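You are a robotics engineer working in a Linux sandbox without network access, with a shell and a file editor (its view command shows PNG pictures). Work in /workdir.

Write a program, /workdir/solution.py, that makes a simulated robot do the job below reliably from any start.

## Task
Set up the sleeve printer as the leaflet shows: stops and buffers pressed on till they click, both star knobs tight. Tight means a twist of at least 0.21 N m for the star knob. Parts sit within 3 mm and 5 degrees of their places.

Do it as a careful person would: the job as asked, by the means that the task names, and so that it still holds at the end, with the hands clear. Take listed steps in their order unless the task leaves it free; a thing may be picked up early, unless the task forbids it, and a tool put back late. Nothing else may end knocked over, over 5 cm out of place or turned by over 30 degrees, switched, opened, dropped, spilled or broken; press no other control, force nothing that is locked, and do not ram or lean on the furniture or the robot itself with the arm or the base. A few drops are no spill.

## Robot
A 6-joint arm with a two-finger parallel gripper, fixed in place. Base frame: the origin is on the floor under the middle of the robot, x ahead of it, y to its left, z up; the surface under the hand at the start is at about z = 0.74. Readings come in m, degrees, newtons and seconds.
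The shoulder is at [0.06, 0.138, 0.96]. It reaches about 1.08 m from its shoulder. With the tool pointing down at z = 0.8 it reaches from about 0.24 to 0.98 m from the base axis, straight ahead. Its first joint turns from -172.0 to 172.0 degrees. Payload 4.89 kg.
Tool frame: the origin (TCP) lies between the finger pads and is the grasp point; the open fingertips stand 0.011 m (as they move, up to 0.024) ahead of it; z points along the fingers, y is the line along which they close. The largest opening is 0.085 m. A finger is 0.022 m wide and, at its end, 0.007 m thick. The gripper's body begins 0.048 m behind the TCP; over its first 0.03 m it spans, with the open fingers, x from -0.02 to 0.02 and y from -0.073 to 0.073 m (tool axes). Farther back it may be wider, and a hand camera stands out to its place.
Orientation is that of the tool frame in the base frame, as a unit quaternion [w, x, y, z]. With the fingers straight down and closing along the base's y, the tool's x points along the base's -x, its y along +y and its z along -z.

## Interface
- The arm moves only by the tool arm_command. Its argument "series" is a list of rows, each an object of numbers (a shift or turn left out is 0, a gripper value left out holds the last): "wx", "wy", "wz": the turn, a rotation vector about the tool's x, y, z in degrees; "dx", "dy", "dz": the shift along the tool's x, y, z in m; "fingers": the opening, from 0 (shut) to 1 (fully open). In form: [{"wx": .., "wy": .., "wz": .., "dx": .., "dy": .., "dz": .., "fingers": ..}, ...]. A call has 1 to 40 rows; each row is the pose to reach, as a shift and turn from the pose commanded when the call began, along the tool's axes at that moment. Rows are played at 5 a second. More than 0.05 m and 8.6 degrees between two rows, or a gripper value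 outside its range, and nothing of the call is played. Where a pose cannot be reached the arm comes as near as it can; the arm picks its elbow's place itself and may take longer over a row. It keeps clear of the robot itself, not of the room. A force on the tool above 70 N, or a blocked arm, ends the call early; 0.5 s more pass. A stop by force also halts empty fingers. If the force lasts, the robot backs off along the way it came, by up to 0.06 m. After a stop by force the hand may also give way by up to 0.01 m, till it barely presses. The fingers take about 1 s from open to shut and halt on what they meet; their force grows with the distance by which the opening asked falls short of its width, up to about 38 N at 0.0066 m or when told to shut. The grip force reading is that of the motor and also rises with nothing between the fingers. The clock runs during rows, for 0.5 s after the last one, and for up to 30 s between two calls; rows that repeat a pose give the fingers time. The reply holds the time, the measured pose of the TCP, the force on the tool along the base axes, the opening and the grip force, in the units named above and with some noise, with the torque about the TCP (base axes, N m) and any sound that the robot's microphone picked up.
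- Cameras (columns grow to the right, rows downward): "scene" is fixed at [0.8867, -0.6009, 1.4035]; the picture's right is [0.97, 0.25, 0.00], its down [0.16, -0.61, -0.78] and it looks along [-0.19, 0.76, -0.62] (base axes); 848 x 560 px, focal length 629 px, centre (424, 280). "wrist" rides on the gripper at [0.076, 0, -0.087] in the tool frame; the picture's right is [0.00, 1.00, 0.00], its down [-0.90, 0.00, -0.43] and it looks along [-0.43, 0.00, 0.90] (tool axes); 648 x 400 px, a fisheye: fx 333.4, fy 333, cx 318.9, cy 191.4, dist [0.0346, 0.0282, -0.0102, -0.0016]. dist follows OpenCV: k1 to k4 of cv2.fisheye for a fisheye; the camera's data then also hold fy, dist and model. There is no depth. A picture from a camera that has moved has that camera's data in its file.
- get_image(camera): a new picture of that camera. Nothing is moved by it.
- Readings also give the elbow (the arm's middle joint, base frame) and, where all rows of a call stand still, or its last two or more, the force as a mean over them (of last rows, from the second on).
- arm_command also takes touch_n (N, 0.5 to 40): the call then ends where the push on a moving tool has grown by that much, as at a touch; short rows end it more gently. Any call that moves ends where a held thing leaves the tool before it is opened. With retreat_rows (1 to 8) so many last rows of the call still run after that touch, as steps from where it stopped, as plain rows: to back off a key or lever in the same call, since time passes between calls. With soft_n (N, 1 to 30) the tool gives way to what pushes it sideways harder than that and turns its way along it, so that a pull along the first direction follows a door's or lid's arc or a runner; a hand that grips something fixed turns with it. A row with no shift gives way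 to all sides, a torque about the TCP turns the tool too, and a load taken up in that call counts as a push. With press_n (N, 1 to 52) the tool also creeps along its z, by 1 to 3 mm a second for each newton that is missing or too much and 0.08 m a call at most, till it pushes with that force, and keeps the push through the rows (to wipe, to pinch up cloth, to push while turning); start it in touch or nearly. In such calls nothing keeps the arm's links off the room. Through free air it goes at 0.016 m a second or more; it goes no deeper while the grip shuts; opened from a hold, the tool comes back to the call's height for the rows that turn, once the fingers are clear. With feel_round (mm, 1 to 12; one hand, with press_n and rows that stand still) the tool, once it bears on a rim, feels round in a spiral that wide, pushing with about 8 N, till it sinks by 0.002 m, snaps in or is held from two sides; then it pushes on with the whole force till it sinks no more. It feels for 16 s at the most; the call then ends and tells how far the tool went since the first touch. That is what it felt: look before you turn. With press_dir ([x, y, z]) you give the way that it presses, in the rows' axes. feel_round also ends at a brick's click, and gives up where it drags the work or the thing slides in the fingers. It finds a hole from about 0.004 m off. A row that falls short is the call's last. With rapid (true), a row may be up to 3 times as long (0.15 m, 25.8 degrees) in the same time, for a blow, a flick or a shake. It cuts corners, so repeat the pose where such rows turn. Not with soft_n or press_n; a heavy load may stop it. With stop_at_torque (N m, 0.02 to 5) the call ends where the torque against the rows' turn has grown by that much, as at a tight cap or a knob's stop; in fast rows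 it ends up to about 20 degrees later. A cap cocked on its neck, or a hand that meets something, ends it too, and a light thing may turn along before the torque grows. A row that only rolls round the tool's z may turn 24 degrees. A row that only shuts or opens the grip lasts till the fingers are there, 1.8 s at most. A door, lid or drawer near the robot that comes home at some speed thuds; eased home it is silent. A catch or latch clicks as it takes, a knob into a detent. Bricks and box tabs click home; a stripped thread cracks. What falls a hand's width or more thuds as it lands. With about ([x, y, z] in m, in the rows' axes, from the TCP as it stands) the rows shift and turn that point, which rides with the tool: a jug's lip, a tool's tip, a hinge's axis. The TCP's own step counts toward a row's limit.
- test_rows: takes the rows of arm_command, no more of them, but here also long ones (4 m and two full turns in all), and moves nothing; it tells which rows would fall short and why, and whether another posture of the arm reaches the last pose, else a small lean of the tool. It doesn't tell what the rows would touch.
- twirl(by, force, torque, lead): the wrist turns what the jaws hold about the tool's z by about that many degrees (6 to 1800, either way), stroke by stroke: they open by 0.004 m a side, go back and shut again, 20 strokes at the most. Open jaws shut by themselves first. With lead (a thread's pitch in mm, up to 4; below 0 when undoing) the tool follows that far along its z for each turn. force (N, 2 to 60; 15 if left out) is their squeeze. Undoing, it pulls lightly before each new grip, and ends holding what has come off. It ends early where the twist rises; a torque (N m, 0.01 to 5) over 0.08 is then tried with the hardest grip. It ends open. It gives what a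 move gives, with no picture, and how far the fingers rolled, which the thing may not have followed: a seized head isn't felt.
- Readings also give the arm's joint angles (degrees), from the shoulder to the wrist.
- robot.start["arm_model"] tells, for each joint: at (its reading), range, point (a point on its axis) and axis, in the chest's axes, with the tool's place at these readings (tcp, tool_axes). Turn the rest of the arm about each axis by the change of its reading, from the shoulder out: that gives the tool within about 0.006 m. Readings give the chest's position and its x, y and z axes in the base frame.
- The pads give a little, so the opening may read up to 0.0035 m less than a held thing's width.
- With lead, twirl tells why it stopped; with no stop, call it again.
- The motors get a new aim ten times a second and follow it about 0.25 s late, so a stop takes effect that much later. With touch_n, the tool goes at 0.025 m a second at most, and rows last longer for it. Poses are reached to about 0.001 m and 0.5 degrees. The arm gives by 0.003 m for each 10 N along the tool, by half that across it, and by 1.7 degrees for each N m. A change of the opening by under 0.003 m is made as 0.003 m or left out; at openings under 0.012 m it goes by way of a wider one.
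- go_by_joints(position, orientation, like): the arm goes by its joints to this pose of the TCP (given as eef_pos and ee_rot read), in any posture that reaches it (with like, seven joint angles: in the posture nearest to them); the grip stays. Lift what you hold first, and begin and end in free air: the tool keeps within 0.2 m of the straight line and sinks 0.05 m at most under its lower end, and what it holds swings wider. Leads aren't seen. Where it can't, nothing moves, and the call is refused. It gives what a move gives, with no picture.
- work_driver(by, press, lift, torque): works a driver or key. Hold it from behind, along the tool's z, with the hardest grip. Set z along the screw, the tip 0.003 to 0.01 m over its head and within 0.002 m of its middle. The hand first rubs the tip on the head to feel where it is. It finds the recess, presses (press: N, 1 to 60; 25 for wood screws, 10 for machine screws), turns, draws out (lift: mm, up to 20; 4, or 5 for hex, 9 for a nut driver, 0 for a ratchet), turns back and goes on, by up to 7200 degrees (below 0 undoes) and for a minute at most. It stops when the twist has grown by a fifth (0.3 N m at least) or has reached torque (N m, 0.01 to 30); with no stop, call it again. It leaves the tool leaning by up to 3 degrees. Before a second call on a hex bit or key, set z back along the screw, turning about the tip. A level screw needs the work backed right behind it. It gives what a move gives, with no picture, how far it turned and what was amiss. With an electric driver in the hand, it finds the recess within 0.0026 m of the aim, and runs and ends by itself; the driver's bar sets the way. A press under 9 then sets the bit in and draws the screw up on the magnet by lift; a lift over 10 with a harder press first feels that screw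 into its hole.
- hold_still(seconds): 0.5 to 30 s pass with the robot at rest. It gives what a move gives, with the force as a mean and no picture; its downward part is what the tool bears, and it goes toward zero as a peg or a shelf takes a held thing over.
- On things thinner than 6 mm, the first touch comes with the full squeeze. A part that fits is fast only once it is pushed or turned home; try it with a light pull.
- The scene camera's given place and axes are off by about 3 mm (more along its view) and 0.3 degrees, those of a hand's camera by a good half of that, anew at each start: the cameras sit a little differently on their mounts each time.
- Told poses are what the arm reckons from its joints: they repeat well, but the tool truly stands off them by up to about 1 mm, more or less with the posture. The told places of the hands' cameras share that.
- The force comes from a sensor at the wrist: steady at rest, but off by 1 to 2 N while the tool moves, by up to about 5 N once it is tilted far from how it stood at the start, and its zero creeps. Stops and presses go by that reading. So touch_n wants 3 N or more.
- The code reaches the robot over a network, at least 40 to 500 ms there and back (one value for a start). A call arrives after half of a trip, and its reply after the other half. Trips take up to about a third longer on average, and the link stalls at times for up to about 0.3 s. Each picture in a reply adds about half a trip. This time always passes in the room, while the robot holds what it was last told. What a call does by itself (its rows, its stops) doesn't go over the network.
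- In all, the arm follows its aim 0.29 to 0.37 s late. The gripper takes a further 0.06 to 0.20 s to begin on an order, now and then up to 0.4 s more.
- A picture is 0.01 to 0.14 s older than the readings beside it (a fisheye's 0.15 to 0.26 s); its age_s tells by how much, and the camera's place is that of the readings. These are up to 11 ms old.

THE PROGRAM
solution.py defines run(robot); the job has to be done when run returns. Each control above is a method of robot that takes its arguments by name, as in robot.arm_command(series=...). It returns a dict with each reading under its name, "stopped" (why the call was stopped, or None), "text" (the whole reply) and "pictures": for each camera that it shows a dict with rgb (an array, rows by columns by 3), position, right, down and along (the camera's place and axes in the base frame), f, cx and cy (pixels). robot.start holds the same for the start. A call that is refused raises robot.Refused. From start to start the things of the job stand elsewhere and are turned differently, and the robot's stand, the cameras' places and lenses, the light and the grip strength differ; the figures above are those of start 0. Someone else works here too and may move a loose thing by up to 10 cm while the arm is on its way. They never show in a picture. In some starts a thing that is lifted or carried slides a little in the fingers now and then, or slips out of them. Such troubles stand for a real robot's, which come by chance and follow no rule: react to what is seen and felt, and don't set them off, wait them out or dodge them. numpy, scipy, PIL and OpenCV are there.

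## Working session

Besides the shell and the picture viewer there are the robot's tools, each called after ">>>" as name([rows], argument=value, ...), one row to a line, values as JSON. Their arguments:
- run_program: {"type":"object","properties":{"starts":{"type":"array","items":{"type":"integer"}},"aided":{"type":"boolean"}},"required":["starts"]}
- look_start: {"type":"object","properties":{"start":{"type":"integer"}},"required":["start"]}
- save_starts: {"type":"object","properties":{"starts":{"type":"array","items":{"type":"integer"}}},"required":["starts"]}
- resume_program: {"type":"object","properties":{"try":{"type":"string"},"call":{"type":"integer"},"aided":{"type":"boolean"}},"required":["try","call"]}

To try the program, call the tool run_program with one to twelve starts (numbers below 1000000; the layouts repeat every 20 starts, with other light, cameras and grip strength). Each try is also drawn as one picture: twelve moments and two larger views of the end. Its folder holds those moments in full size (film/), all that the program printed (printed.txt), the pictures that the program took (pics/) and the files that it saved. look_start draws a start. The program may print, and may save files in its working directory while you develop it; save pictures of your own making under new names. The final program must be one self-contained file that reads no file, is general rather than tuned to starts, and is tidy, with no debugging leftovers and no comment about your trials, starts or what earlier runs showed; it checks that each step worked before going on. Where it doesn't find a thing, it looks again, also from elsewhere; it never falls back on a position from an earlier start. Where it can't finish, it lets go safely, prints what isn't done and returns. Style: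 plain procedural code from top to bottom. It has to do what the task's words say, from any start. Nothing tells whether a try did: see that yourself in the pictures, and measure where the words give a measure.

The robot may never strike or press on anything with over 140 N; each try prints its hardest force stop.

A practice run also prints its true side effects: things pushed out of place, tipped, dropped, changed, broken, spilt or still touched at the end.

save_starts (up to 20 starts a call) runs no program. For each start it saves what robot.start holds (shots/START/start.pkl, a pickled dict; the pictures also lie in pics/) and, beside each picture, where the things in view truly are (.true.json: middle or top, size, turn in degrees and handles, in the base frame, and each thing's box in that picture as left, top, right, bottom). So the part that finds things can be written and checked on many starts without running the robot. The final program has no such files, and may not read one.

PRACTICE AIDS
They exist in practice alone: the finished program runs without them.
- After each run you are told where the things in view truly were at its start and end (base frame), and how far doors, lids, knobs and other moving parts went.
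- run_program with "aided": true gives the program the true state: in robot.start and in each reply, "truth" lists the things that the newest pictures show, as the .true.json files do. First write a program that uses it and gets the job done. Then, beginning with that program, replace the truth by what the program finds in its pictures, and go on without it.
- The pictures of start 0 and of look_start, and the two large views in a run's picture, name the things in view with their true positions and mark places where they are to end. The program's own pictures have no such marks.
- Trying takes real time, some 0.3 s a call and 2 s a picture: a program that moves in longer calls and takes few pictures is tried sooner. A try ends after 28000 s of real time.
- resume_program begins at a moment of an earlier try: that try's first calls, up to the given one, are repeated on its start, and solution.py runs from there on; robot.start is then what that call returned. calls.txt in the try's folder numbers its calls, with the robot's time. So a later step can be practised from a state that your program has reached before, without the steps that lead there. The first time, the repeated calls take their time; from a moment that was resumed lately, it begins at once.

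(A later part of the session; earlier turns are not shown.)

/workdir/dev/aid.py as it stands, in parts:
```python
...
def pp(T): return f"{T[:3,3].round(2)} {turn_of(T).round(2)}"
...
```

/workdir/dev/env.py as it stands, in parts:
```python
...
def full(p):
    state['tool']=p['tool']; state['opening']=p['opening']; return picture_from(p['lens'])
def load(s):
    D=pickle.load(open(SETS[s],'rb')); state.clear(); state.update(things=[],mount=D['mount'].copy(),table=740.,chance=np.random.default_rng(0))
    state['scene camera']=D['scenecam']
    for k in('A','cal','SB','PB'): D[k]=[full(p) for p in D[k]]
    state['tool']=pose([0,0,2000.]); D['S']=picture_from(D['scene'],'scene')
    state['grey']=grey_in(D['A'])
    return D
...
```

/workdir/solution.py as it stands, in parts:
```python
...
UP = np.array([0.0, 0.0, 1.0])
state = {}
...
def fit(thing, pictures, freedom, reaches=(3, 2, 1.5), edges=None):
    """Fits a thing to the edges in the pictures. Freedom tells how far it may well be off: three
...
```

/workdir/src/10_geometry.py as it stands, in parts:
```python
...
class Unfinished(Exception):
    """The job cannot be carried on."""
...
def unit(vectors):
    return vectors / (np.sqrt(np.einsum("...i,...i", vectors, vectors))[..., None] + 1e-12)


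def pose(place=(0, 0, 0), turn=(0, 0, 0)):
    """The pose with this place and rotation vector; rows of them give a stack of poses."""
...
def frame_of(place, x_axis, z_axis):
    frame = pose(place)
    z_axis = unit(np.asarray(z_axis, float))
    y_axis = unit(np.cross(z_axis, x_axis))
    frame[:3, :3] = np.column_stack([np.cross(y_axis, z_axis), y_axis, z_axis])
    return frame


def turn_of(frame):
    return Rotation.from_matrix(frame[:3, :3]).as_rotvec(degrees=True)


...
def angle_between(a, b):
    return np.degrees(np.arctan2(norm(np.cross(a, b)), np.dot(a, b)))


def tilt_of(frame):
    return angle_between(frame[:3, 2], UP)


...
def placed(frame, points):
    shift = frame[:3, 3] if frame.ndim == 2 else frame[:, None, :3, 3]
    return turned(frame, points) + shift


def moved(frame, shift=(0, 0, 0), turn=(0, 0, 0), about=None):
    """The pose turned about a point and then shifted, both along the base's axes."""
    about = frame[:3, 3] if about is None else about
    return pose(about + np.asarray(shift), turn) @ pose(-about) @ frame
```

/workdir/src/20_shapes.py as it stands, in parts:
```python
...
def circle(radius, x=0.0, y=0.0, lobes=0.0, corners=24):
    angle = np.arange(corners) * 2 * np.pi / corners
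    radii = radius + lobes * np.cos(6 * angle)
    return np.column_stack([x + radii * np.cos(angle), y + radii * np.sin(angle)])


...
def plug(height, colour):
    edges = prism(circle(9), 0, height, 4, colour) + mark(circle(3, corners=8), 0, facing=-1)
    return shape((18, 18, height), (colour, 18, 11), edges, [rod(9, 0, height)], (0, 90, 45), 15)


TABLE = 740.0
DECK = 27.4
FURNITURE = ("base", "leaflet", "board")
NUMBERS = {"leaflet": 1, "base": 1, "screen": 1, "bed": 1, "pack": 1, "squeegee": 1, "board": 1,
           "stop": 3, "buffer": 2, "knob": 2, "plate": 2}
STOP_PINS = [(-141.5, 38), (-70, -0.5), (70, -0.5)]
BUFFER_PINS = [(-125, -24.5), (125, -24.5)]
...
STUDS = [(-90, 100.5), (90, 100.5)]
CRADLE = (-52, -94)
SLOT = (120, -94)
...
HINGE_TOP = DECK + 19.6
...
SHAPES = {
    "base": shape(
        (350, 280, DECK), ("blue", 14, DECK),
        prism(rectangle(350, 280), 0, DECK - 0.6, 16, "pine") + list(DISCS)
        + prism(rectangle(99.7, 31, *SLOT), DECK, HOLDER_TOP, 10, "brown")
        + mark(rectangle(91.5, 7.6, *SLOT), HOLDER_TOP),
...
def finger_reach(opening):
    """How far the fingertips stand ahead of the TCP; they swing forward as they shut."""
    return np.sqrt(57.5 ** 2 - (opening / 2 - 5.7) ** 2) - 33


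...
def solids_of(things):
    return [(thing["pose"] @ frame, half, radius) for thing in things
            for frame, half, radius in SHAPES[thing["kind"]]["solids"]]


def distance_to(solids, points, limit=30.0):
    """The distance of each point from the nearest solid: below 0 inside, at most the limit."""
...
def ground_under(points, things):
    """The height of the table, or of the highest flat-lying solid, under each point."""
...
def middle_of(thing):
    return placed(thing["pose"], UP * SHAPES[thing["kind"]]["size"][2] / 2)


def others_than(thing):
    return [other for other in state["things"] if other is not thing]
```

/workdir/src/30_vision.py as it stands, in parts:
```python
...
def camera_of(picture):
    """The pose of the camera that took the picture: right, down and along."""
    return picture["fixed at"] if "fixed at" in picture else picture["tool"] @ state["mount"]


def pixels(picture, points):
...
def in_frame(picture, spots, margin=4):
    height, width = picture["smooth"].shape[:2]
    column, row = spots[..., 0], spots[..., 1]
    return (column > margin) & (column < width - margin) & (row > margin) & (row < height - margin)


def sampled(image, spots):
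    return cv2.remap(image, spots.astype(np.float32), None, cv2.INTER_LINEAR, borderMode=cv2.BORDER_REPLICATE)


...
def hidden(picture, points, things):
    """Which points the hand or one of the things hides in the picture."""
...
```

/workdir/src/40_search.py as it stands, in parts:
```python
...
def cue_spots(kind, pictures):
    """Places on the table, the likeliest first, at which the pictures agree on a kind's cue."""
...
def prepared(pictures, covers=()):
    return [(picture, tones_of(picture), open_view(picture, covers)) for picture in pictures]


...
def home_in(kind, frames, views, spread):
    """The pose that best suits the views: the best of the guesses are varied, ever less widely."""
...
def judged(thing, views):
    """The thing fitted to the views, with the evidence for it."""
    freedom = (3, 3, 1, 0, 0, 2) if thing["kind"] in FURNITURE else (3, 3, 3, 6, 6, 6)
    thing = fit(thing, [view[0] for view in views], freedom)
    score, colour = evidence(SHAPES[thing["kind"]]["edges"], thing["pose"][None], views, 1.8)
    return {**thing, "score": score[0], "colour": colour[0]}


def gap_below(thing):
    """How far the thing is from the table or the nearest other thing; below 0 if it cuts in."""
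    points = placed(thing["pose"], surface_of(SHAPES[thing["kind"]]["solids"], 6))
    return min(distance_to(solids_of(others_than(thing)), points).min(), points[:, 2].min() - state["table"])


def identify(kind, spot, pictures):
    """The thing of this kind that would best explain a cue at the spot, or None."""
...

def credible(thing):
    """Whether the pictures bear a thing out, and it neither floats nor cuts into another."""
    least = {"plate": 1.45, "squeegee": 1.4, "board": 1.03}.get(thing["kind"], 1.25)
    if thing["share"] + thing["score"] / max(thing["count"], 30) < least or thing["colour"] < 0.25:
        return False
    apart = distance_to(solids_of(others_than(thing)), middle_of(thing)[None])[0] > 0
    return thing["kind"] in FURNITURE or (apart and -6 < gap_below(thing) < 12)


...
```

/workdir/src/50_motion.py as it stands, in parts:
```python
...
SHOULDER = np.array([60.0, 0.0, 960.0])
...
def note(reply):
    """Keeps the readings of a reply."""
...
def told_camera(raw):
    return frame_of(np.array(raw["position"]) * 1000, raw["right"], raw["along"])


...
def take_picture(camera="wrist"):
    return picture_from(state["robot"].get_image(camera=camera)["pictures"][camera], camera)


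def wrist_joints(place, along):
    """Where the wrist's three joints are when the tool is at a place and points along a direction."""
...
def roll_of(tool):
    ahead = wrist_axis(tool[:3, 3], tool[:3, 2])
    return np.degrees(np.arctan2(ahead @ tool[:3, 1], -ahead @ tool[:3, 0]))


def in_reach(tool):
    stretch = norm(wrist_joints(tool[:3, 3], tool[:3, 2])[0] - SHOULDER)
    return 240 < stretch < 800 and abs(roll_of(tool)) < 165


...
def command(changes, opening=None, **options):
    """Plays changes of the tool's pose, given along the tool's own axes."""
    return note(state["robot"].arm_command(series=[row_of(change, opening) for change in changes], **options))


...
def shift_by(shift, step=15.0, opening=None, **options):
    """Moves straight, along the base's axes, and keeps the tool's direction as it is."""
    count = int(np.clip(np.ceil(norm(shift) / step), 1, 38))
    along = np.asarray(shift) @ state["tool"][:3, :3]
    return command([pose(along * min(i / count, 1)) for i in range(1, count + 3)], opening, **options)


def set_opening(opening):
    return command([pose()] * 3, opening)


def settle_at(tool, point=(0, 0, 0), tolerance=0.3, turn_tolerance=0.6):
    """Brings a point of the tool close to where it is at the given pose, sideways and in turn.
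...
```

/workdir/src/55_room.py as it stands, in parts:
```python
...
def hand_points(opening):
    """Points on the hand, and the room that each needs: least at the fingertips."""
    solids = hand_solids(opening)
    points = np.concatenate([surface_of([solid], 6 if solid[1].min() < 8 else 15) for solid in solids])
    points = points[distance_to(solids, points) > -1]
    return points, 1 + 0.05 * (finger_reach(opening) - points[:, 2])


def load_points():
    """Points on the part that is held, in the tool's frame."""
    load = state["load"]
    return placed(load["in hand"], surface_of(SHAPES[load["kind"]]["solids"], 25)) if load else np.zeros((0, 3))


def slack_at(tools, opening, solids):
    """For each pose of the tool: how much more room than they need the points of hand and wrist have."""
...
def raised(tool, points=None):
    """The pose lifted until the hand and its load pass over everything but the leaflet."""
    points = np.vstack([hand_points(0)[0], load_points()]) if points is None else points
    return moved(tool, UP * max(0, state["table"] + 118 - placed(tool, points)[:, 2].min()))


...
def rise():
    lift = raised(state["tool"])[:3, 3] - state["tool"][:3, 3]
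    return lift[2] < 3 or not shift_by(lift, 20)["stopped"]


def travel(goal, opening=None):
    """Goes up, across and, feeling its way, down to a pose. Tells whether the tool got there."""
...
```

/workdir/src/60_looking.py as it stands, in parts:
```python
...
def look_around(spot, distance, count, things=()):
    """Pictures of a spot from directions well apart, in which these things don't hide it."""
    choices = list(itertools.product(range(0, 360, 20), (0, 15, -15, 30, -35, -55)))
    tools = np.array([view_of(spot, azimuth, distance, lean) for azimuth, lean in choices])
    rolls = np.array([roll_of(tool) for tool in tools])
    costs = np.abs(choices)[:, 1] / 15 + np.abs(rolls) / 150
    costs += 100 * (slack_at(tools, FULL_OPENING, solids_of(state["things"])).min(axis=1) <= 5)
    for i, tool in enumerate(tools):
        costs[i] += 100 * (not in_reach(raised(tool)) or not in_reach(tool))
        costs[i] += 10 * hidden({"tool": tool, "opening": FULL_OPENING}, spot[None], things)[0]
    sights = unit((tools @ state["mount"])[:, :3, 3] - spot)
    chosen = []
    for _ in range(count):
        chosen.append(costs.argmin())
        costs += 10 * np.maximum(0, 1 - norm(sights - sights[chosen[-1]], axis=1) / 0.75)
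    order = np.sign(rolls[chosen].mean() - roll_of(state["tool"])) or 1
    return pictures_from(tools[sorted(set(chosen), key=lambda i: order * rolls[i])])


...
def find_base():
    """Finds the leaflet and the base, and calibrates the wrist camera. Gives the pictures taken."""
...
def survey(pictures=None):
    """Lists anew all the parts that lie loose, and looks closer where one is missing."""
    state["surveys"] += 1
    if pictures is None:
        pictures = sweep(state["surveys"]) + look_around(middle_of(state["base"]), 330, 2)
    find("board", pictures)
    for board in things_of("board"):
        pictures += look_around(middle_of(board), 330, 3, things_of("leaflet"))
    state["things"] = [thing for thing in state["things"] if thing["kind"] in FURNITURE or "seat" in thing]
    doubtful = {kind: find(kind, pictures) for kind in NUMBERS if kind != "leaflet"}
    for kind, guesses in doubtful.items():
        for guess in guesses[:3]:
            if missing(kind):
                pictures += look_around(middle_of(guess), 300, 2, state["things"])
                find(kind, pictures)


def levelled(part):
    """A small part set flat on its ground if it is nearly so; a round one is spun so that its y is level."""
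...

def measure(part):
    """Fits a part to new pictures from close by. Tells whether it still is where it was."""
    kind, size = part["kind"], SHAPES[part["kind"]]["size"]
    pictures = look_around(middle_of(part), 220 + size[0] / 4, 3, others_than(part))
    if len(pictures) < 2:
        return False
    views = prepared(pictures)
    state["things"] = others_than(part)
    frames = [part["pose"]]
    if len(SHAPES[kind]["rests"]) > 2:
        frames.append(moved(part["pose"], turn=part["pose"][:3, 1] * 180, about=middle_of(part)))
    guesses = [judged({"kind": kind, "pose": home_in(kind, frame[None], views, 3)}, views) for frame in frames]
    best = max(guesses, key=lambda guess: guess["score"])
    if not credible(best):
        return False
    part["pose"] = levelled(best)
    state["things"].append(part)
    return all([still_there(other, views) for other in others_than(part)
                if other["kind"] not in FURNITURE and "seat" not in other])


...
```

View /workdir/v/a.png

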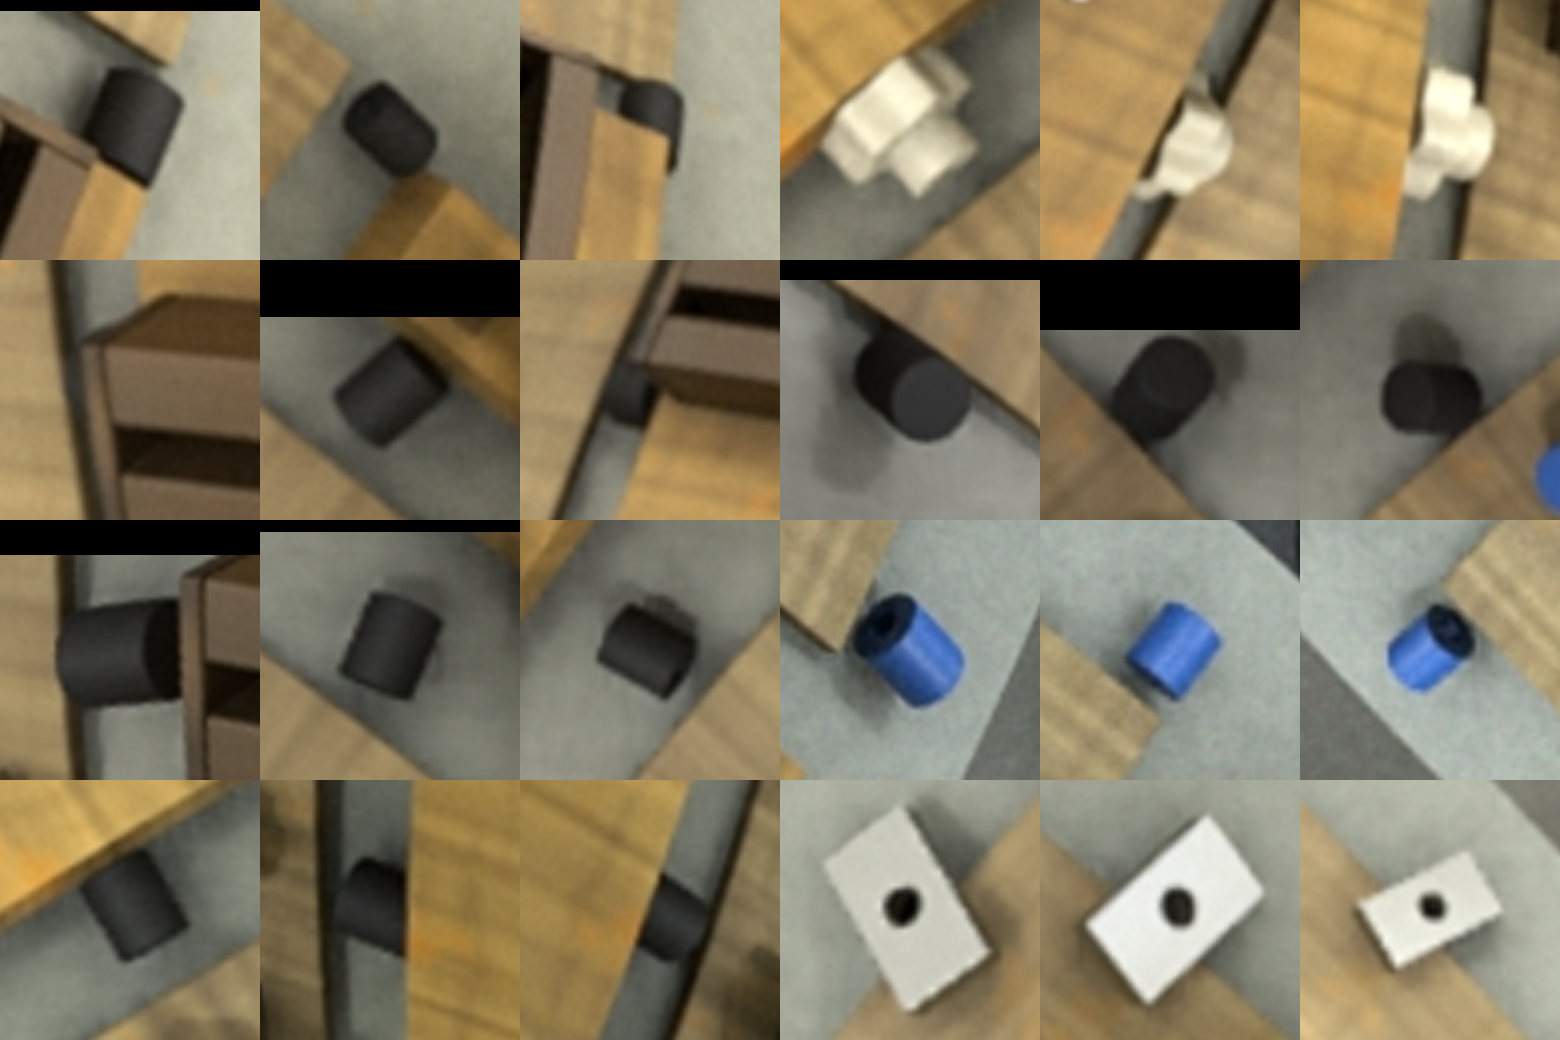

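```bash
cd /workdir; python3 - <<'E'
p='/workdir/src/40_search.py'; s=open(p).read()
a=s.index('def credible'); 
s=s[:a]+'''def support(thing):
    return thing["share"] + thing["score"] / max(thing["count"], 30)


def credible(thing):
    """Whether the pictures bear a thing out, and it neither floats nor cuts into another."""
    least = {"plate": 1.45, "squeegee": 1.4, "board": 1.03}.get(thing["kind"], 1.25)
    if support(thing) < least or thing["colour"] < 0.25:
        return False
    return thing["kind"] in FURNITURE or -6 < gap_below(thing) < 12


def things_of(kind):
    return [thing for thing in state["things"] if thing["kind"] == kind]


def missing(kind):
    return len(things_of(kind)) < NUMBERS[kind]


def find(kind, pictures):
    """Adds things of a kind to the list until it is full. Gives those passed over, the likeliest first."""
    doubtful = []
    for spot in cue_spots(kind, pictures)[:14] if missing(kind) else []:
        thing = identify(kind, spot, pictures) if missing(kind) else None
        if thing and distance_to(solids_of(things_of(kind)), middle_of(thing)[None])[0] > 0:
            (state["things"] if credible(thing) else doubtful).append(thing)
    return sorted(doubtful, key=lambda thing: (gap_below(thing) < -8, -support(thing)))


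'''
open(p,'w').write(s)

p='/workdir/src/50_motion.py'; s=open(p).read()
s=s.replace("240 < stretch < 800","240 < stretch < 808")
open(p,'w').write(s)
p='/workdir/src/55_room.py'; s=open(p).read()
s=s.replace('''    """The pose lifted until the hand and its load pass over everything but the leaflet."""
    points = np.vstack([hand_points(0)[0], load_points()]) if points is None else points
    return moved(tool, UP * max(0, state["table"] + 118 - placed(tool, points)[:, 2].min()))
''','''    """The pose lifted until the hand and its load pass over everything but the leaflet,
    and drawn in as far as the arm needs for that."""
    points = np.vstack([hand_points(0)[0], load_points()]) if points is None else points
    tool = moved(tool, UP * max(0, state["table"] + 118 - placed(tool, points)[:, 2].min()))
    stretch = wrist_joints(tool[:3, 3], tool[:3, 2])[0] - SHOULDER
    return moved(tool, -unit(stretch * [1, 1, 0]) * max(0, norm(stretch) - 804) * 1.1)
''')
open(p,'w').write(s)

p='/workdir/src/60_looking.py'; s=open(p).read()
s=s.replace("not in_reach(raised(tool)) or not in_reach(tool)","not in_reach(tool)")
a=s.index('def measure(part)')
s=s[:a]+'''def refitted(part, views, afresh=False):
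    """The part fitted to the views; afresh, it is also tried in its other ways of lying."""
    kind, things = part["kind"], state["things"]
    state["things"] = others_than(part)
    guesses = [judged({"kind": kind, "pose": home_in(kind, part["pose"][None], views, 3)}, views)]
    if afresh and not (credible(guesses[0]) and tilt_of(guesses[0]["pose"]) < 5):
        guesses += filter(None, [identify(kind, middle_of(part), [view[0] for view in views])])
    best = max(guesses, key=lambda guess: guess["score"])
    best.update(credible=credible(best) and norm(middle_of(best) - middle_of(part)) < 25, pose=levelled(best))
    state["things"] = things
    return best


def hole_end_down(frame, plug, views):
    """The plug's pose, turned end for end if the views show its hole at the other end."""
    middle = placed(frame, UP * SHAPES[plug["kind"]]["size"][2] / 2)
    frames = [frame, moved(frame, turn=frame[:3, 1] * 180, about=middle)]
    darkness = [0.0, 0.0]
    for (i, end), (picture, tones, _) in itertools.product(enumerate(frames), views):
        facing = -end[:3, 2] @ unit(camera_of(picture)[:3, 3] - middle)
        if facing > 0.25 and not hidden(picture, placed(end, -UP[None]), others_than(plug))[0]:
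            hole, face = (sampled(picture["smooth"], pixels(picture, placed(end, np.c_[circle(radius), np.zeros(24)]))[None])
                          for radius in (1.2, 5.8))
            darkness[i] += facing * (np.log((np.median(face.sum(-1)) + 9) / (hole.sum(-1).mean() + 9)) - 0.1)
    return frames[int(darkness[1] > darkness[0] + 0.03)]


def measure(part):
    """Fits a part to new pictures from close by. Tells whether it still is where it was.
    The parts around it are refitted too, and the list is marked stale if one of them has gone."""
    size = SHAPES[part["kind"]]["size"]
    views = prepared(look_around(middle_of(part), 220 + size[0] / 4, 3, others_than(part)))
    seen = refitted(part, views, afresh=size[0] < 50) if len(views) > 1 else {"credible": False}
    if not seen["credible"]:
        return False
    if part["kind"] in PLUGS:
        keeps_end = seen["pose"][:3, 2] @ part["pose"][:3, 2] > 0
        seen["pose"] = hole_end_down(seen["pose"] @ (pose() if keeps_end else pose(UP * size[2], (0, 180, 0))), part, views)
    part["pose"] = seen["pose"]
    for other in others_than(part):
        middle = middle_of(other)[None]
        near = [view for view in views if norm(camera_of(view[0])[:3, 3] - middle) < 320
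                and sampled(view[2], pixels(view[0], middle)[None]) > 0.9 and not hidden(view[0], middle, others_than(other))[0]]
        if len(near) > 1 and other["kind"] not in FURNITURE and "seat" not in other:
            seen = refitted(other, near)
            if seen["credible"]:
                other["pose"] = seen["pose"]
            elif support(seen) < 1 and seen["count"] > 30:
                state["stale"] = True
    return True


'''
s=s.replace('''    state["surveys"] += 1
''','''    state.update(surveys=state["surveys"] + 1, stale=False)
''')
open(p,'w').write(s)
p='/workdir/src/20_shapes.py'; s=open(p).read()
s=s.replace('''NUMBERS = {''','''PLUGS = ("stop", "buffer")
NUMBERS = {''')
open(p,'w').write(s)
E
cat > src/70_grips.py <<'E'
# ---------------------------------------------------------------- choosing a grip

def plug_faces(height):
    return [(pose(), 18, 0, height, 0), (pose((0, 7, height / 2), (90, 0, 0)), height, 6, 14, 12)]


# For each kind, the pairs of faces to grip: a frame midway between their lower edges with y across
# them, the width between them, their half length and height, and a penalty. The bed and the
# screen are held off their middles, so that the camera sees one of their holes.
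FACES = {
    "bed": [(pose((-48, 0, 0)), 56, 40, 18, 0)],
    "stop": plug_faces(19),
    "buffer": plug_faces(20),
    "screen": [(pose((35 * side, 62.5, 1), UP * 90 * (1 + side)), 25, 40, 21, 0) for side in (-1, 1)],
    "plate": [(pose(), 24, 22, 9, 0), (pose(turn=UP * 90), 44, 12, 9, 2)],
    "knob": [(pose(UP * 10), 30.6, 8.5, 14, 0), (pose(UP * 10, UP * 90), 34, 0, 14, 4)],
    "pack": [(pose(), 44, 70, 20, 0)],
    "squeegee": [(pose(UP * 50), 17, 20, 28, 0)],
}


@functools.lru_cache
def grips_on(kind):
    """The ways to hold a kind of part, the best first: cost, the tool's pose in its frame, width."""
    grips = []
    leans = sorted({*range(-180, 180, 15), -22, -8, 8, 22})
    for frame, width, half, height, penalty in FACES[kind]:
        face = np.array(list(itertools.product(np.linspace(-half, half, 1 + int(half)), [0], np.arange(0.5, height))))
        offsets = (0, 3.5, -3.5, 7, -7) if half < 20 else np.linspace(-0.7, 0.7, 7) * half
        levels = [level for level in (-1, 1.5, 3, 4.5, 6.5, 8.5, 10.5, 12.5, 15, 18) if level < height - 2]
        for lean, offset, level in itertools.product(leans, offsets, levels):
            tips = pose((offset, 0, level), (0, 180 + lean, 0))
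            across, _, ahead = placed(inv(tips), face).T
            held = np.sum((np.abs(across) < 10.5) & (ahead < 0) & (ahead > -37)) / np.sum(np.abs(face[:, 0]) < 10.5)
            if held > 0.25:
                cost = penalty + 10 * max(0, 1 - held) + 3 * abs(offset) / (half + 10)
                grips.append((cost, frame @ tips @ pose(-UP * finger_reach(width)), width))
    return sorted(grips, key=lambda grip: grip[0])


def crowding(slack):
    """A cost for each row of slacks, which grows as they near zero and is huge below."""
    return np.exp(-np.maximum(slack, -3) / 1.5).sum(axis=1) / 20 + 1e3 * (slack.min(axis=1) < -0.5)


def best_of(frames, hold, width, part):
    """Of the poses of a part, the one at which a hold suits the arm and the surroundings best.
    Gives the cost, the pose and how wide the fingers are to open there."""
    best = np.inf, None, None
    tools = frames @ hold
    leans = np.degrees(np.arccos(np.clip(-tools[:, 2, 2], -1, 1)))
    usable = [i for i in np.flatnonzero((leans < 53) & (np.abs(tools[:, 2, 1]) < 0.45))
              if in_reach(tools[i]) and in_reach(moved(tools[i], UP * 40))]
    if not usable:
        return best
    tools, solids = tools[usable], solids_of(others_than(part))
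    costs = leans[usable] / 8 + 15 * np.abs(tools[:, 2, 1]) + [abs(roll_of(tool)) / 150 for tool in tools]
    costs += crowding(slack_at(tools, width, solids))
    for opening in (width + 12, width + 6) if costs.min() < 1e3 else ():
        points, needs = hand_points(round(opening))
        own = distance_to(SHAPES[part["kind"]]["solids"], placed(hold, points)) - needs
        total = costs + crowding(own[None]) + crowding(slack_at(tools, opening, solids))
        if total.min() < min(best[0], 1e3):
            best = total.min(), frames[usable[total.argmin()]], opening
    return best


def alike_poses(frame, kind):
    return frame @ pose(turn=UP * np.arange(0, 360, SHAPES[kind]["alike"])[:, None])


def free_spots(part):
    """The roomiest level places on the base and the board."""
    spots, rooms = [], []
    for ground in things_of("base") + things_of("board"):
        length, width, height = SHAPES[ground["kind"]]["size"]
        grid = np.mgrid[40 - length / 2:length / 2 - 40:10, 40 - width / 2:width / 2 - 40:10, height:height + 1]
        grid = placed(ground["pose"], grid.reshape(3, -1).T)
        standing = [(frame, half, radius) for frame, half, radius in solids_of(others_than(part))
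                    if frame[2, 3] + np.abs(frame[2, :3]) @ half > grid[:, 2].max() + 2]
        spots += list(grid)
        rooms += list(distance_to(standing, grid + UP * 5, 55) - norm(grid - middle_of(part), axis=1) / 40)
    chosen = []
    for i in np.argsort(rooms)[::-1]:
        if rooms[i] > 18 and len(chosen) < 4 and all(norm(spots[i] - spot) > 50 for spot in chosen):
            chosen.append(spots[i])
    return chosen


def upright_rests(part):
    """Poses at which a part can be put down: a small one on a free spot, a large one where it lay."""
    if SHAPES[part["kind"]]["size"][0] > 50:
        return alike_poses(state["homes"].get(part["kind"], part["pose"]), part["kind"])
    return np.array([pose(spot, UP * turn) for spot in free_spots(part) for turn in range(0, 360, 30)])


def lying_rests(part):
    """Poses on its side on a free spot, from which a round part can be stood up with the next grip."""
    width, _, height = SHAPES[part["kind"]]["size"]
    solids, rests = solids_of(others_than(part)), []
    for spot, turn in itertools.product(free_spots(part) if len(SHAPES[part["kind"]]["rests"]) > 2 else [], range(0, 360, 30)):
        middle = pose(spot + UP * width / 2, UP * turn)
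        tool = middle @ pose(turn=(0, 225, 0)) @ pose(-UP * (finger_reach(width) + 4), (0, 0, 180))
        if in_reach(tool) and slack_at(tool[None], width + 12, solids).min() > 0:
            rests += [middle @ pose(turn=(0, 90, 0)) @ pose(-UP * height / 2, UP * spin) for spin in range(0, 360, 90)]
    return np.array(rests)


def plan_move(part, targets):
    """The best grip that takes a part from where it is to one of the target poses, or None."""
    sources = alike_poses(part["pose"], part["kind"])
    plan, limit = None, 45
    for cost, hold, width in grips_on(part["kind"]) if len(targets) else []:
        if cost > limit - 2:
            break
        first, source, opening = best_of(sources, hold, width, part)
        if cost + first < limit:
            second, target, _ = best_of(targets, hold, width, part)
            if cost + first + second < limit:
                limit = cost + first + second
                plan = {"source": source, "hold": hold, "width": width, "opening": opening, "target": target}
    return plan


E
cat > src/80_handling.py <<'E'
# ---------------------------------------------------------------- handling parts

# For each kind: how far above its seat it meets its pin or pocket, and how far above its seat
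# it comes to rest before it is pressed or screwed home.
ENTRIES = {"bed": (10, 0), "stop": (10, 1.5), "buffer": (10, 1.5), "screen": (46, 0), "plate": (24, 0),
           "knob": (15, 7.5), "pack": (7.5, 0), "squeegee": (22.5, 0)}


def reach_for(part, tool, opening):
    """Brings the open fingers round a part. Tells whether it was still there and nothing was in the way."""
    up = unit(UP - tool[:3, 1] * tool[2, 1])
    above = moved(tool, up * 40)
    if not (travel(above, opening) and settle_at(above, tolerance=0.6)):
        return False
    seen = fit(part, [take_picture()], (2, 2, 0, 0, 0, 2), (5, 3, 1.5))
    if seen["share"] < 0.4 or norm(middle_of(seen) - middle_of(part)) > 2.5:
        return False
    shift_by(-up * ((state["tool"] - tool)[:3, 3] @ up), 3, touch_n=5)
    return (state["tool"] - tool)[:3, 3] @ up < 2.5


def seen_in_hand(part, picture, in_hand, reaches):
    """Fits the held part in the ways that it can slide between the pads. Gives the fit and its place in the hand."""
    seen = fit({**part, "pose": state["tool"] @ in_hand}, [picture], (2, 0.3, 2, 0.3, 3, 0.3), reaches,
               axes=state["tool"][:3, :3], others=others_than(part))
    return seen, inv(state["tool"]) @ seen["pose"]


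def pick(part, plan):
    """Grips a part as planned. Tells whether it is held."""
    part["pose"], width = plan["source"], plan["width"]
    tool = plan["source"] @ plan["hold"]
    if not reach_for(part, tool, plan["opening"]):
        return False
    command([pose()] * 5, width - 2.5 if part["kind"] == "pack" else 0)
    if not width - 4 < state["opening"] < width + 2:
        set_opening(plan["opening"])
        return False
    # The pads centre the part and square it up; the rest stays as it was measured.
    off = inv(state["tool"]) @ tool
    part["pose"] = state["tool"] @ pose(off[:3, 3] * [1, 0, 1], turn_of(off) * [0, 1, 0]) @ inv(plan["hold"])
    picture = take_picture()
    seen = fit(part, [picture], (1, 1, 0, 0, 0, 0.5), (4, 2, 1.5))
    if seen["share"] > 0.5 and norm(middle_of(seen) - middle_of(part)) < 2:
        part["pose"] = seen["pose"]
    part.update({"in hand": inv(state["tool"]) @ part["pose"], "width": width, "gripped at": state["opening"]})
    part["first seen"] = seen_in_hand(part, picture, part["in hand"], (2, 1.5))
    state.update(load=part, things=others_than(part))
    return not shift_by(UP * 30, 5)["stopped"]


def holding():
    return state["load"] is not None and abs(state["opening"] - state["load"]["gripped at"]) < 2


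def follow_slide(part):
    """Looks whether the held part has slid and notes its new place in the hand.
    Gives how far it slid, in pixels; infinite if it can't be made out."""
    picture = take_picture()
    first, before = part["first seen"]
    points = SHAPES[part["kind"]]["edges"][:, :3]
    fits = [seen_in_hand(part, picture, before, reaches) for reaches in ((2, 1.5), (7, 4, 2, 1.5), (18, 10, 5, 2, 1.5))]
    seen, now = max(fits, key=lambda one: one[0]["share"] - 0.05 * (one is not fits[0]))
    if seen["share"] < 0.6 * first["share"]:
        return np.inf
    spots = [pixels(picture, placed(state["tool"] @ frame, points)) for frame in (before, now)]
    slide = np.percentile(norm(spots[1] - spots[0], axis=1)[in_frame(picture, spots[0])], 90)
    if slide > 1.5:
        part.update({"in hand": now @ inv(before) @ part["in hand"], "first seen": (seen, now)})
    return slide


def height_over(target):
    return (state["tool"] @ state["load"]["in hand"])[2, 3] - target[2, 3]


def line_up(part, target, height):
    """Brings the held part to a height over the target. Tells whether it is there, truly held."""
    for _ in range(3):
        tool = moved(target, UP * height) @ inv(part["in hand"])
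        near = norm((tool - state["tool"])[:3, 3]) < 15 and norm(turn_of(tool @ inv(state["tool"]))) < 5
        turn_tolerance = min(1.0, 25 / SHAPES[part["kind"]]["size"][0])
        if not ((near or travel(tool)) and holding() and settle_at(tool, part["in hand"][:3, 3], 0.25, turn_tolerance)):
            return False
        slide = follow_slide(part)
        if slide <= 1.5:
            return True
        if slide == np.inf or best_of(target[None], inv(part["in hand"]), part["width"], part)[1] is None:
            return False
    return False


def let_go(part, frame):
    """Opens the fingers as far as there is room, and lists the part at this pose."""
    opening = best_of(frame[None], inv(part["in hand"]), part["width"], part)[2]
    set_opening(opening or part["width"] + 6)
    part["pose"] = frame
    state.update(load=None, things=others_than(part) + [part])
    shift_by(UP * 30, 6)


def insert(part, seat):
    """Lowers the held part onto its seat and lets go. Tells whether it went on."""
    entry, rest = ENTRIES[part["kind"]]
    if not line_up(part, seat, entry + 4):
        return False
    shift_by(-UP * (height_over(seat) - rest + 1), 2, touch_n=5)
    if holding() and rest + 3.5 < height_over(seat) < entry + 2:
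        command([pose()] * 5, press_n=9, feel_round=3, press_dir=(-UP @ state["tool"][:3, :3]).tolist())
    if not holding() or height_over(seat) > rest + 3.5:
        return False
    let_go(part, moved(seat, UP * rest * (part["kind"] == "knob")))
    return True


def put_down(part, rest):
    """Sets the held part down at a resting pose. Tells whether it was still in the hand."""
    tool = moved(rest, UP * (ENTRIES["squeegee"][0] + 4 if part["kind"] == "squeegee" else 12)) @ inv(part["in hand"])
    if holding() and travel(tool):
        settle_at(tool, part["in hand"][:3, 3], 0.5)
        shift_by(-UP * (height_over(rest) + 1.5), 2, touch_n=4)
    held = holding()
    let_go(part, moved(rest, UP * max(0, height_over(rest) - 3)))
    return held


def put_aside(part, source):
    """Gets rid of a part that would not go on, so that it can be gripped anew."""
    rests = upright_rests(part)
    rest = best_of(rests, inv(part["in hand"]), part["width"], part)[1] if len(rests) else None
    return put_down(part, source if rest is None else rest)


def move(part, seat):
    """Takes a part to its seat, or else to a place from which it can go there with the next grip.
    Tells whether all went as foreseen."""
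    kind = part["kind"]
    if ground_under(middle_of(part)[None], things_of("base"))[0] == state["table"]:
        state["homes"][kind] = part["pose"]
    direct = tilt_of(part["pose"]) < 25 and plan_move(part, alike_poses(seat, kind))
    plan = direct or plan_move(part, upright_rests(part)) or plan_move(part, lying_rests(part))
    if not plan:
        return False
    pick(part, plan)
    if state["load"] is None:
        return False
    if not direct:
        return put_down(part, plan["target"])
    return insert(part, plan["target"]) or put_aside(part, plan["source"])


def press_home(plug, seat):
    """Presses on a plug with the shut fingertips until it clicks. Tells whether it did."""
    hold = pose(UP * (SHAPES[plug["kind"]]["size"][2] + finger_reach(0) + 3), (0, 180, 0))
    tools = alike_poses(seat, plug["kind"]) @ hold
    costs = crowding(slack_at(tools, 0, solids_of(others_than(plug)))) + [abs(roll_of(tool)) / 50 for tool in tools]
    above = moved(tools[costs.argmin()], UP * 6)
    if travel(above, 0) and settle_at(above, tolerance=0.6, turn_tolerance=2):
        shift_by(-UP * 11, 2, touch_n=5)
        for force in (20, 35, 52, 52):
            if state["clicks"] == 0:
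                command([pose()] * 15, press_n=force)
        shift_by(UP * 15, 5)
    return state["clicks"] > 0


def tighten(knob, seat):
    """Screws a knob down on its stud. Tells whether the twist rose to well over what is asked."""
    hold = pose(UP * (11.5 + finger_reach(30.6)), (0, 180, 0))
    upright = frame_of(np.r_[seat[:2, 3], knob["pose"][2, 3]], knob["pose"][:3, 0], UP)
    _, frame, opening = best_of(alike_poses(upright, "knob"), hold, 30.6, knob)
    if frame is None or not reach_for(knob, frame @ hold, opening):
        return False
    for _ in range(5):
        reply = note(state["robot"].twirl(by=1800, lead=1.25, torque=0.3))
        if reply["stopped"]:
            break
    shift_by(UP * 30, 6)
    knob["pose"] = frame_of(seat[:3, 3], state["tool"][:3, 0], UP)
    return "twist" in str(reply["stopped"])


E
cat > src/90_job.py <<'E'
# ---------------------------------------------------------------- the job

# The leaflet's steps: each part's kind and its seat in the base's frame.
STEPS = ([("bed", (0, 38, DECK))] + [("stop", (*pin, DECK)) for pin in STOP_PINS]
         + [("buffer", (*pin, DECK)) for pin in BUFFER_PINS] + [("screen", (0, 38, HINGE_TOP))]
         + [("plate", (*stud, HINGE_TOP + 22)) for stud in STUDS]
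         + [("knob", (*stud, HINGE_TOP + 31)) for stud in STUDS]
         + [("pack", (*CRADLE, DECK)), ("squeegee", (*SLOT, DECK))])


def sits_on(part, seat, rest=0.0):
    """Whether a part is on its seat, at most so far above it."""
    model = SHAPES[part["kind"]]
    x, y, z = placed(inv(seat), middle_of(part)) - UP * model["size"][2] / 2
    turn = min(angle_between(frame[:3, 0], part["pose"][:3, 0]) for frame in alike_poses(seat, part["kind"]))
    square = max(turn, tilt_of(part["pose"])) < 3.5 if model["alike"] >= 180 else tilt_of(part["pose"]) < 8
    return square and np.hypot(x, y) < 2.4 and -2.5 < z < rest + 2


def locate(kind, seat):
    """The loose part of this kind that is nearest to the seat, freshly measured."""
    for _ in range(4):
        loose = [part for part in things_of(kind) if "seat" not in part]
        part = min(loose, key=lambda part: norm(middle_of(part) - seat[:3, 3]), default=None)
        if part and measure(part) and (not state["stale"] or sits_on(part, seat, ENTRIES[kind][1])):
            return part
        survey()
    raise Unfinished(f"no loose {kind} was found")


def install(kind, place):
    """Carries out one step and checks it."""
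    state["clicks"], tight = 0, False
    for _ in range(12):
        seat = state["base"]["pose"] @ pose(place)
        part = locate(kind, seat)
        if not sits_on(part, seat, ENTRIES[kind][1]):
            state["clicks"], tight = 0, False
            move(part, seat)
        elif kind == "knob" and not (tight and sits_on(part, seat)):
            tight = tighten(part, seat)
        elif kind not in PLUGS or state["clicks"] or press_home(part, seat):
            part["seat"] = place
            return
    raise Unfinished(f"the {kind} would not go on")


def begin(robot):
    state.clear()
    state.update(robot=robot, things=[], load=None, homes={}, clicks=0, surveys=-1, stale=False, table=TABLE,
                 chance=np.random.default_rng(0))
    note(robot.start)
    state["mount"] = inv(state["tool"]) @ told_camera(robot.start["pictures"]["wrist"])
    state["grey"] = None


def run(robot):
    begin(robot)
    steps = list(STEPS)
    try:
        survey(find_base())
        while steps:
            install(*steps[0])
            steps.pop(0)
        print("The printer is set up.")
    except (Unfinished, robot.Refused) as trouble:
        print(f"Stopped because {trouble}. Not done:", ", ".join(kind for kind, _ in steps))
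    rise()
E
cat > dev/t11.py <<'E'
exec(open('/workdir/dev/env.py').read())
for s in map(int,sys.argv[1:]):
    D=load(s); state.update(load=None,homes={}); pics=D['A']+D['PB']+D['SB']
    find('leaflet',[D['S']]); state['things'].append(dict(kind='base',pose=D['base'])); state['table']=D['base'][2,3]
    for k in NUMBERS: find(k,pics)
    for t in state['things']:
        if t['kind'] not in FURNITURE: t['pose']=levelled(t)
    print('==',s,[k for k in NUMBERS if missing(k)])
    for kind,place in STEPS:
        part=next((t for t in things_of(kind) if 'seat' not in t),None); seat=D['base']@pose(place)
        if not part: continue
        for n in range(4):
            t0=time.time()
            plan=plan_move(part,alike_poses(seat,kind)) if tilt_of(part['pose'])<25 else None; how='seat'
            if not plan: plan=plan_move(part,upright_rests(part)); how='STAGE'
            if not plan: plan=plan_move(part,lying_rests(part)); how='LAY'
            if plan:
                G,w=plan['hold'],plan['width']; tip=placed(G,UP*finger_reach(w)); lean=lambda F:angle_between((F@G)[:3,2],-UP)
                if how!='seat' or lean(plan['source'])>12 or time.time()-t0>8: print(f" {kind:8s} tilt {tilt_of(part['pose']):3.0f} {how} tip {tip.round(1)} w {w} open {plan['opening']} lean {lean(plan['source']):.0f}/{lean(plan['target']):.0f} roll {roll_of(plan['source']@G):.0f}/{roll_of(plan['target']@G):.0f} to {placed(inv(D['base']),plan['target'][:3,3]).round()} {time.time()-t0:.1f}s")
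                part['pose']=levelled(dict(part,pose=plan['target'])) if how!='STAGE' else plan['target']
            else: print(' ',kind,'NO PLAN',pp(part['pose']),round(time.time()-t0))
            if not plan or how=='seat': break
        part['pose']=seat; part['seat']=1
E
export OMP_NUM_THREADS=1; python3 dev/t11.py 11 9 8 0 > v/o1.txt 2>&1 & python3 dev/t11.py 14 10 17 15 > v/o2.txt 2>&1; wait; cat v/o1.txt v/o2.txt
```

```text
== 11 []
 stop     tilt  87 STAGE tip [0.  0.  8.5] w 18 open 30 lean 42/45 roll 109/7 to [ 398. -110.    5.] 2.9s
 buffer   tilt  86 LAY tip [-3.5  0.  10.5] w 18 open 30 lean 4/0 roll 30/10 to [378. -77.  14.] 3.8s
 buffer   tilt  90 STAGE tip [0.  0.  8.5] w 18 open 30 lean 45/45 roll 10/-10 to [ 268. -110.    5.] 2.7s
 knob     tilt  87 LAY tip [0. 0. 9.] w 34 open 46 lean 3/0 roll 39/-37 to [251.  62.  22.] 0.7s
 knob     tilt  90 STAGE tip [0. 0. 9.] w 34 open 46 lean 45/45 roll -37/30 to [248. -30.   5.] 2.3s
== 9 []
 buffer   tilt 114 LAY tip [ 3.5  0.  15. ] w 18 open 30 lean 9/15 roll 35/39 to [ 288. -108.   13.] 3.9s
 buffer   tilt  90 STAGE tip [0.  0.  8.5] w 18 open 30 lean 45/45 roll 22/9 to [388. -30.   5.] 3.0s
== 8 []
 stop     tilt  88 STAGE tip [0.  0.  8.5] w 18 open 30 lean 43/45 roll 89/4 to [ 348. -110.    6.] 2.6s
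== 0 []
 buffer   tilt  87 STAGE tip [0.  0.  8.5] w 18 open 30 lean 42/45 roll 85/-15 to [379. -49.   5.] 2.9s
== 14 ['buffer']
== 10 []
 buffer   tilt  86 LAY tip [-3.5  0.   8.5] w 18 open 30 lean 4/0 roll 51/-11 to [365. -52.  14.] 3.8s
 buffer   tilt  90 STAGE tip [0.  0.  8.5] w 18 open 30 lean 45/45 roll -10/-5 to [ 258. -109.    5.] 2.7s
== 17 []
 buffer   tilt  87 LAY tip [-3.5  0.  10.5] w 18 open 30 lean 3/0 roll 8/11 to [387.  35.  14.] 5.9s
 buffer   tilt  90 STAGE tip [3.5 0.  8.5] w 18 open 30 lean 45/45 roll 11/1 to [ 276. -106.    5.] 4.4s
 knob     tilt  15 seat tip [0. 0. 9.] w 30.6 open 42.6 lean 15/0 roll 79/-13 to [ 90. 100.  78.] 0.2s
 pack     tilt   1 seat tip [0.  0.  4.5] w 44 open 56 lean 15/15 roll -64/33 to [-52. -94.  27.] 1.2s
== 15 []
 buffer   tilt  17 seat tip [0. 0. 3.] w 18 open 30 lean 17/0 roll 38/0 to [-125.  -24.   27.] 3.5s
```

```bash
cd /workdir; cat > dev/trace.py <<'E'


# ---- dev trace (not in the final program)
import pickle, time, traceback
np.set_printoptions(suppress=True, precision=1, linewidth=200)
NAMES = {'printer base':'base','printing bed':'bed','orange screen':'screen','clamp plate':'plate','small squeegee':'squeegee','blank sleeve pack':'pack','register stop':'stop','rubber buffer':'buffer','star knob':'knob','press parts board':'board'}
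DEV=dict(n=0,t=0,truth=[],meta=[],label='',depth=0,log=open('log.txt','w'),reply=None)
def pp(T): return f"{T[:3,3].round(1)}{turn_of(T).round(1)}"
def log(*a): print(f"{DEV['n']:4d} {DEV['t']:5.0f}",' '*DEV['depth']+' '.join(map(str,a)),file=DEV['log'],flush=True)
def snap(t): return {k:v for k,v in t.items() if k in('kind','pose','in hand','seat')}
class Proxy:
    def __init__(s,r): s.r=r; s.start=r.start
    def __getattr__(s,name):
        def call(**k):
            r=getattr(s.r,name)(**k); DEV['n']+=1; DEV['t']=r.get('t',DEV['t'])
            if name=='get_image':
                DEV['truth']=r.get('truth',[]); raw=r['pictures'][k['camera']]
                DEV['meta'].append(dict(n=DEV['n'],camera=k['camera'],label=DEV['label'],tool=state['tool'],opening=state['opening'],mount=state['mount'],grey=state['grey'],table=state['table'],lens={a:b for a,b in raw.items() if a!='rgb'},things=[snap(t) for t in state['things']],load=state['load'] and snap(state['load']),truth=DEV['truth']))
            else:
                DEV['reply']=r
                extra=[l for l in r['text'].split('\n') if not l.startswith(('t:','eef_pos','joint','elbow','chest','ee_rot','wrist_torque','width','grip_force','force','mean force','truth'))]
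                if r['stopped'] or 'heard' in r['text'] or name!='arm_command' or 'press_n' in k:
                    log('  >',name,{a:b for a,b in k.items() if a not in('series','press_dir')},'z',r['eef_pos'][2],'F',r['force'],'T',r['wrist_torque'],'w',r['width'],' | '.join(e for e in extra if not e.startswith('stops so'))[:260])
            return r
        return call
def vs_truth(part,frame=None):
    p=dict(part,pose=part['pose'] if frame is None else frame); m=middle_of(p)
    c=[t for t in DEV['truth'] if NAMES.get(t['name'])==part['kind']]
    if not c: return ''
    t=min(c,key=lambda t:norm(np.array(t['centre'])*1000-m)); a=SHAPES[part['kind']]['alike']
    dy=(np.degrees(np.arctan2(p['pose'][1,0],p['pose'][0,0]))-t['yaw']+a/2)%a-a/2
    return f"err {m-np.array(t['centre'])*1000}"+(f" yaw {dy:.1f}" if a>15 else '')+f" tilt {tilt_of(p['pose']):.1f}/{t['tilt']}"
def wrap(name,after,label=False):
    f=globals()[name]
    def g(*a,**k):
        old=DEV['label']; n0=DEV['n']; t0=time.process_time()
        if label: DEV['label']=name+' '+(a[0]['kind'] if a and isinstance(a[0],dict) else '')
        DEV['depth']+=1
        try: r=f(*a,**k)
        finally: DEV['depth']-=1; DEV['label']=old
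        s=after(r,DEV['n']-n0,*a,**k)
        if s: log(name,s,f"({time.process_time()-t0:.0f}s)" if time.process_time()-t0>6 else '')
        return r
    globals()[name]=g
def in_base(T): return pp(inv(state['base']['pose'])@T)
def _plan(r,n,part,targets):
    if not r: return 'none'
    G=r['hold']; lean=lambda F:angle_between((F@G)[:3,2],-UP)
    return f"tip {placed(G,UP*finger_reach(r['width']))} w {r['width']} open {r['opening']} lean {lean(r['source']):.0f}/{lean(r['target']):.0f} roll {roll_of(r['source']@G):.0f}/{roll_of(r['target']@G):.0f} to {placed(inv(state['base']['pose']),r['target'][:3,3])}"
wrap('calibrate',lambda r,n,b,p:f"{r:.2f} {len(p)} mount {pp(state['mount'])} base {pp(b['pose'])}")
wrap('survey',lambda r,n,*a:f"missing {[k for k in NUMBERS if missing(k)]}",True)
wrap('find_base',lambda r,n:'',True)
wrap('refitted',lambda r,n,p,v,afresh=None:(afresh is not None or not r['credible']) and f"{'' if afresh is not None else '  other '}{p['kind']} views {len(v)} ok {r['credible']} sup {support(r):.2f} share {r['share']:.2f} n {r['count']} col {r['colour']:.2f} moved {norm(middle_of(r)-middle_of(p)):.1f}")
wrap('measure',lambda r,n,p:f"{p['kind']} {r} {middle_of(p)} tilt {tilt_of(p['pose']):.1f} {vs_truth(p)}"+(' STALE' if state['stale'] else ''),True)
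wrap('plan_move',_plan)
wrap('travel',lambda r,n,g,o=None:not r and f"FAILED goal {pp(g)} at {pp(state['tool'])}")
wrap('settle_at',lambda r,n,*a,**k:(not r or n>8) and f"{r} after {n}")
wrap('reach_for',lambda r,n,p,t,o:not r and f"FAILED {pp(inv(t)@state['tool'])} {vs_truth(p)}",True)
wrap('pick',lambda r,n,p,pl:f"{r} w {state['opening']:.1f} F {DEV['reply']['force']} "+(f"off {pp(p['in hand']@pl['hold'])} first {p['first seen'][0]['share']:.2f}/{p['first seen'][0]['count']} {pp(p['first seen'][1]@inv(p['in hand']))}" if state['load'] else ''),True)
wrap('follow_slide',lambda r,n,p:f"{r:.2f} {vs_truth(p,state['tool']@p['in hand'])}",True)
wrap('let_go',lambda r,n,p,f:'')
_let=let_go
def let_go(part,frame):
    log('let_go at',pp(inv(frame)@state['tool']@part['in hand']),'F',DEV['reply']['force']); return _let(part,frame)
wrap('insert',lambda r,n,p,s:str(r)+('' if r else ' '+pp(inv(s)@state['tool']@p['in hand'])))
wrap('put_down',lambda r,n,p,s:str(r))
wrap('press_home',lambda r,n,p,s:str(r))
wrap('tighten',lambda r,n,p,s:str(r),True)
wrap('sits_on',lambda r,n,p,s,rest=0:norm(p['pose'][:3,3]-s[:3,3])<15 and f"{r} {pp(inv(s)@p['pose'])}")
wrap('install',lambda r,n,k,p:f"======== {k} done")
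_run=run
def run(robot):
    t0=time.time()
    try: _run(Proxy(robot))
    except Exception: log(traceback.format_exc()); print('CRASH',traceback.format_exc()[-300:])
    finally:
        log('end; real',round(time.time()-t0),'cpu',round(time.process_time())); pickle.dump(DEV['meta'],open('meta.pkl','wb'))
E
cat > build.sh <<'E'
#!/bin/sh
# build.sh [extra files]: src/*.py plus the extras -> solution.py
cd /workdir; cat src/*.py "$@" > solution.py; python3 -m py_compile solution.py && wc -l solution.py
E
chmod +x build.sh; ./build.sh dev/trace.py; python3 -m pyflakes solution.py 2>/dev/null | head
```

```text
1414 solution.py
```

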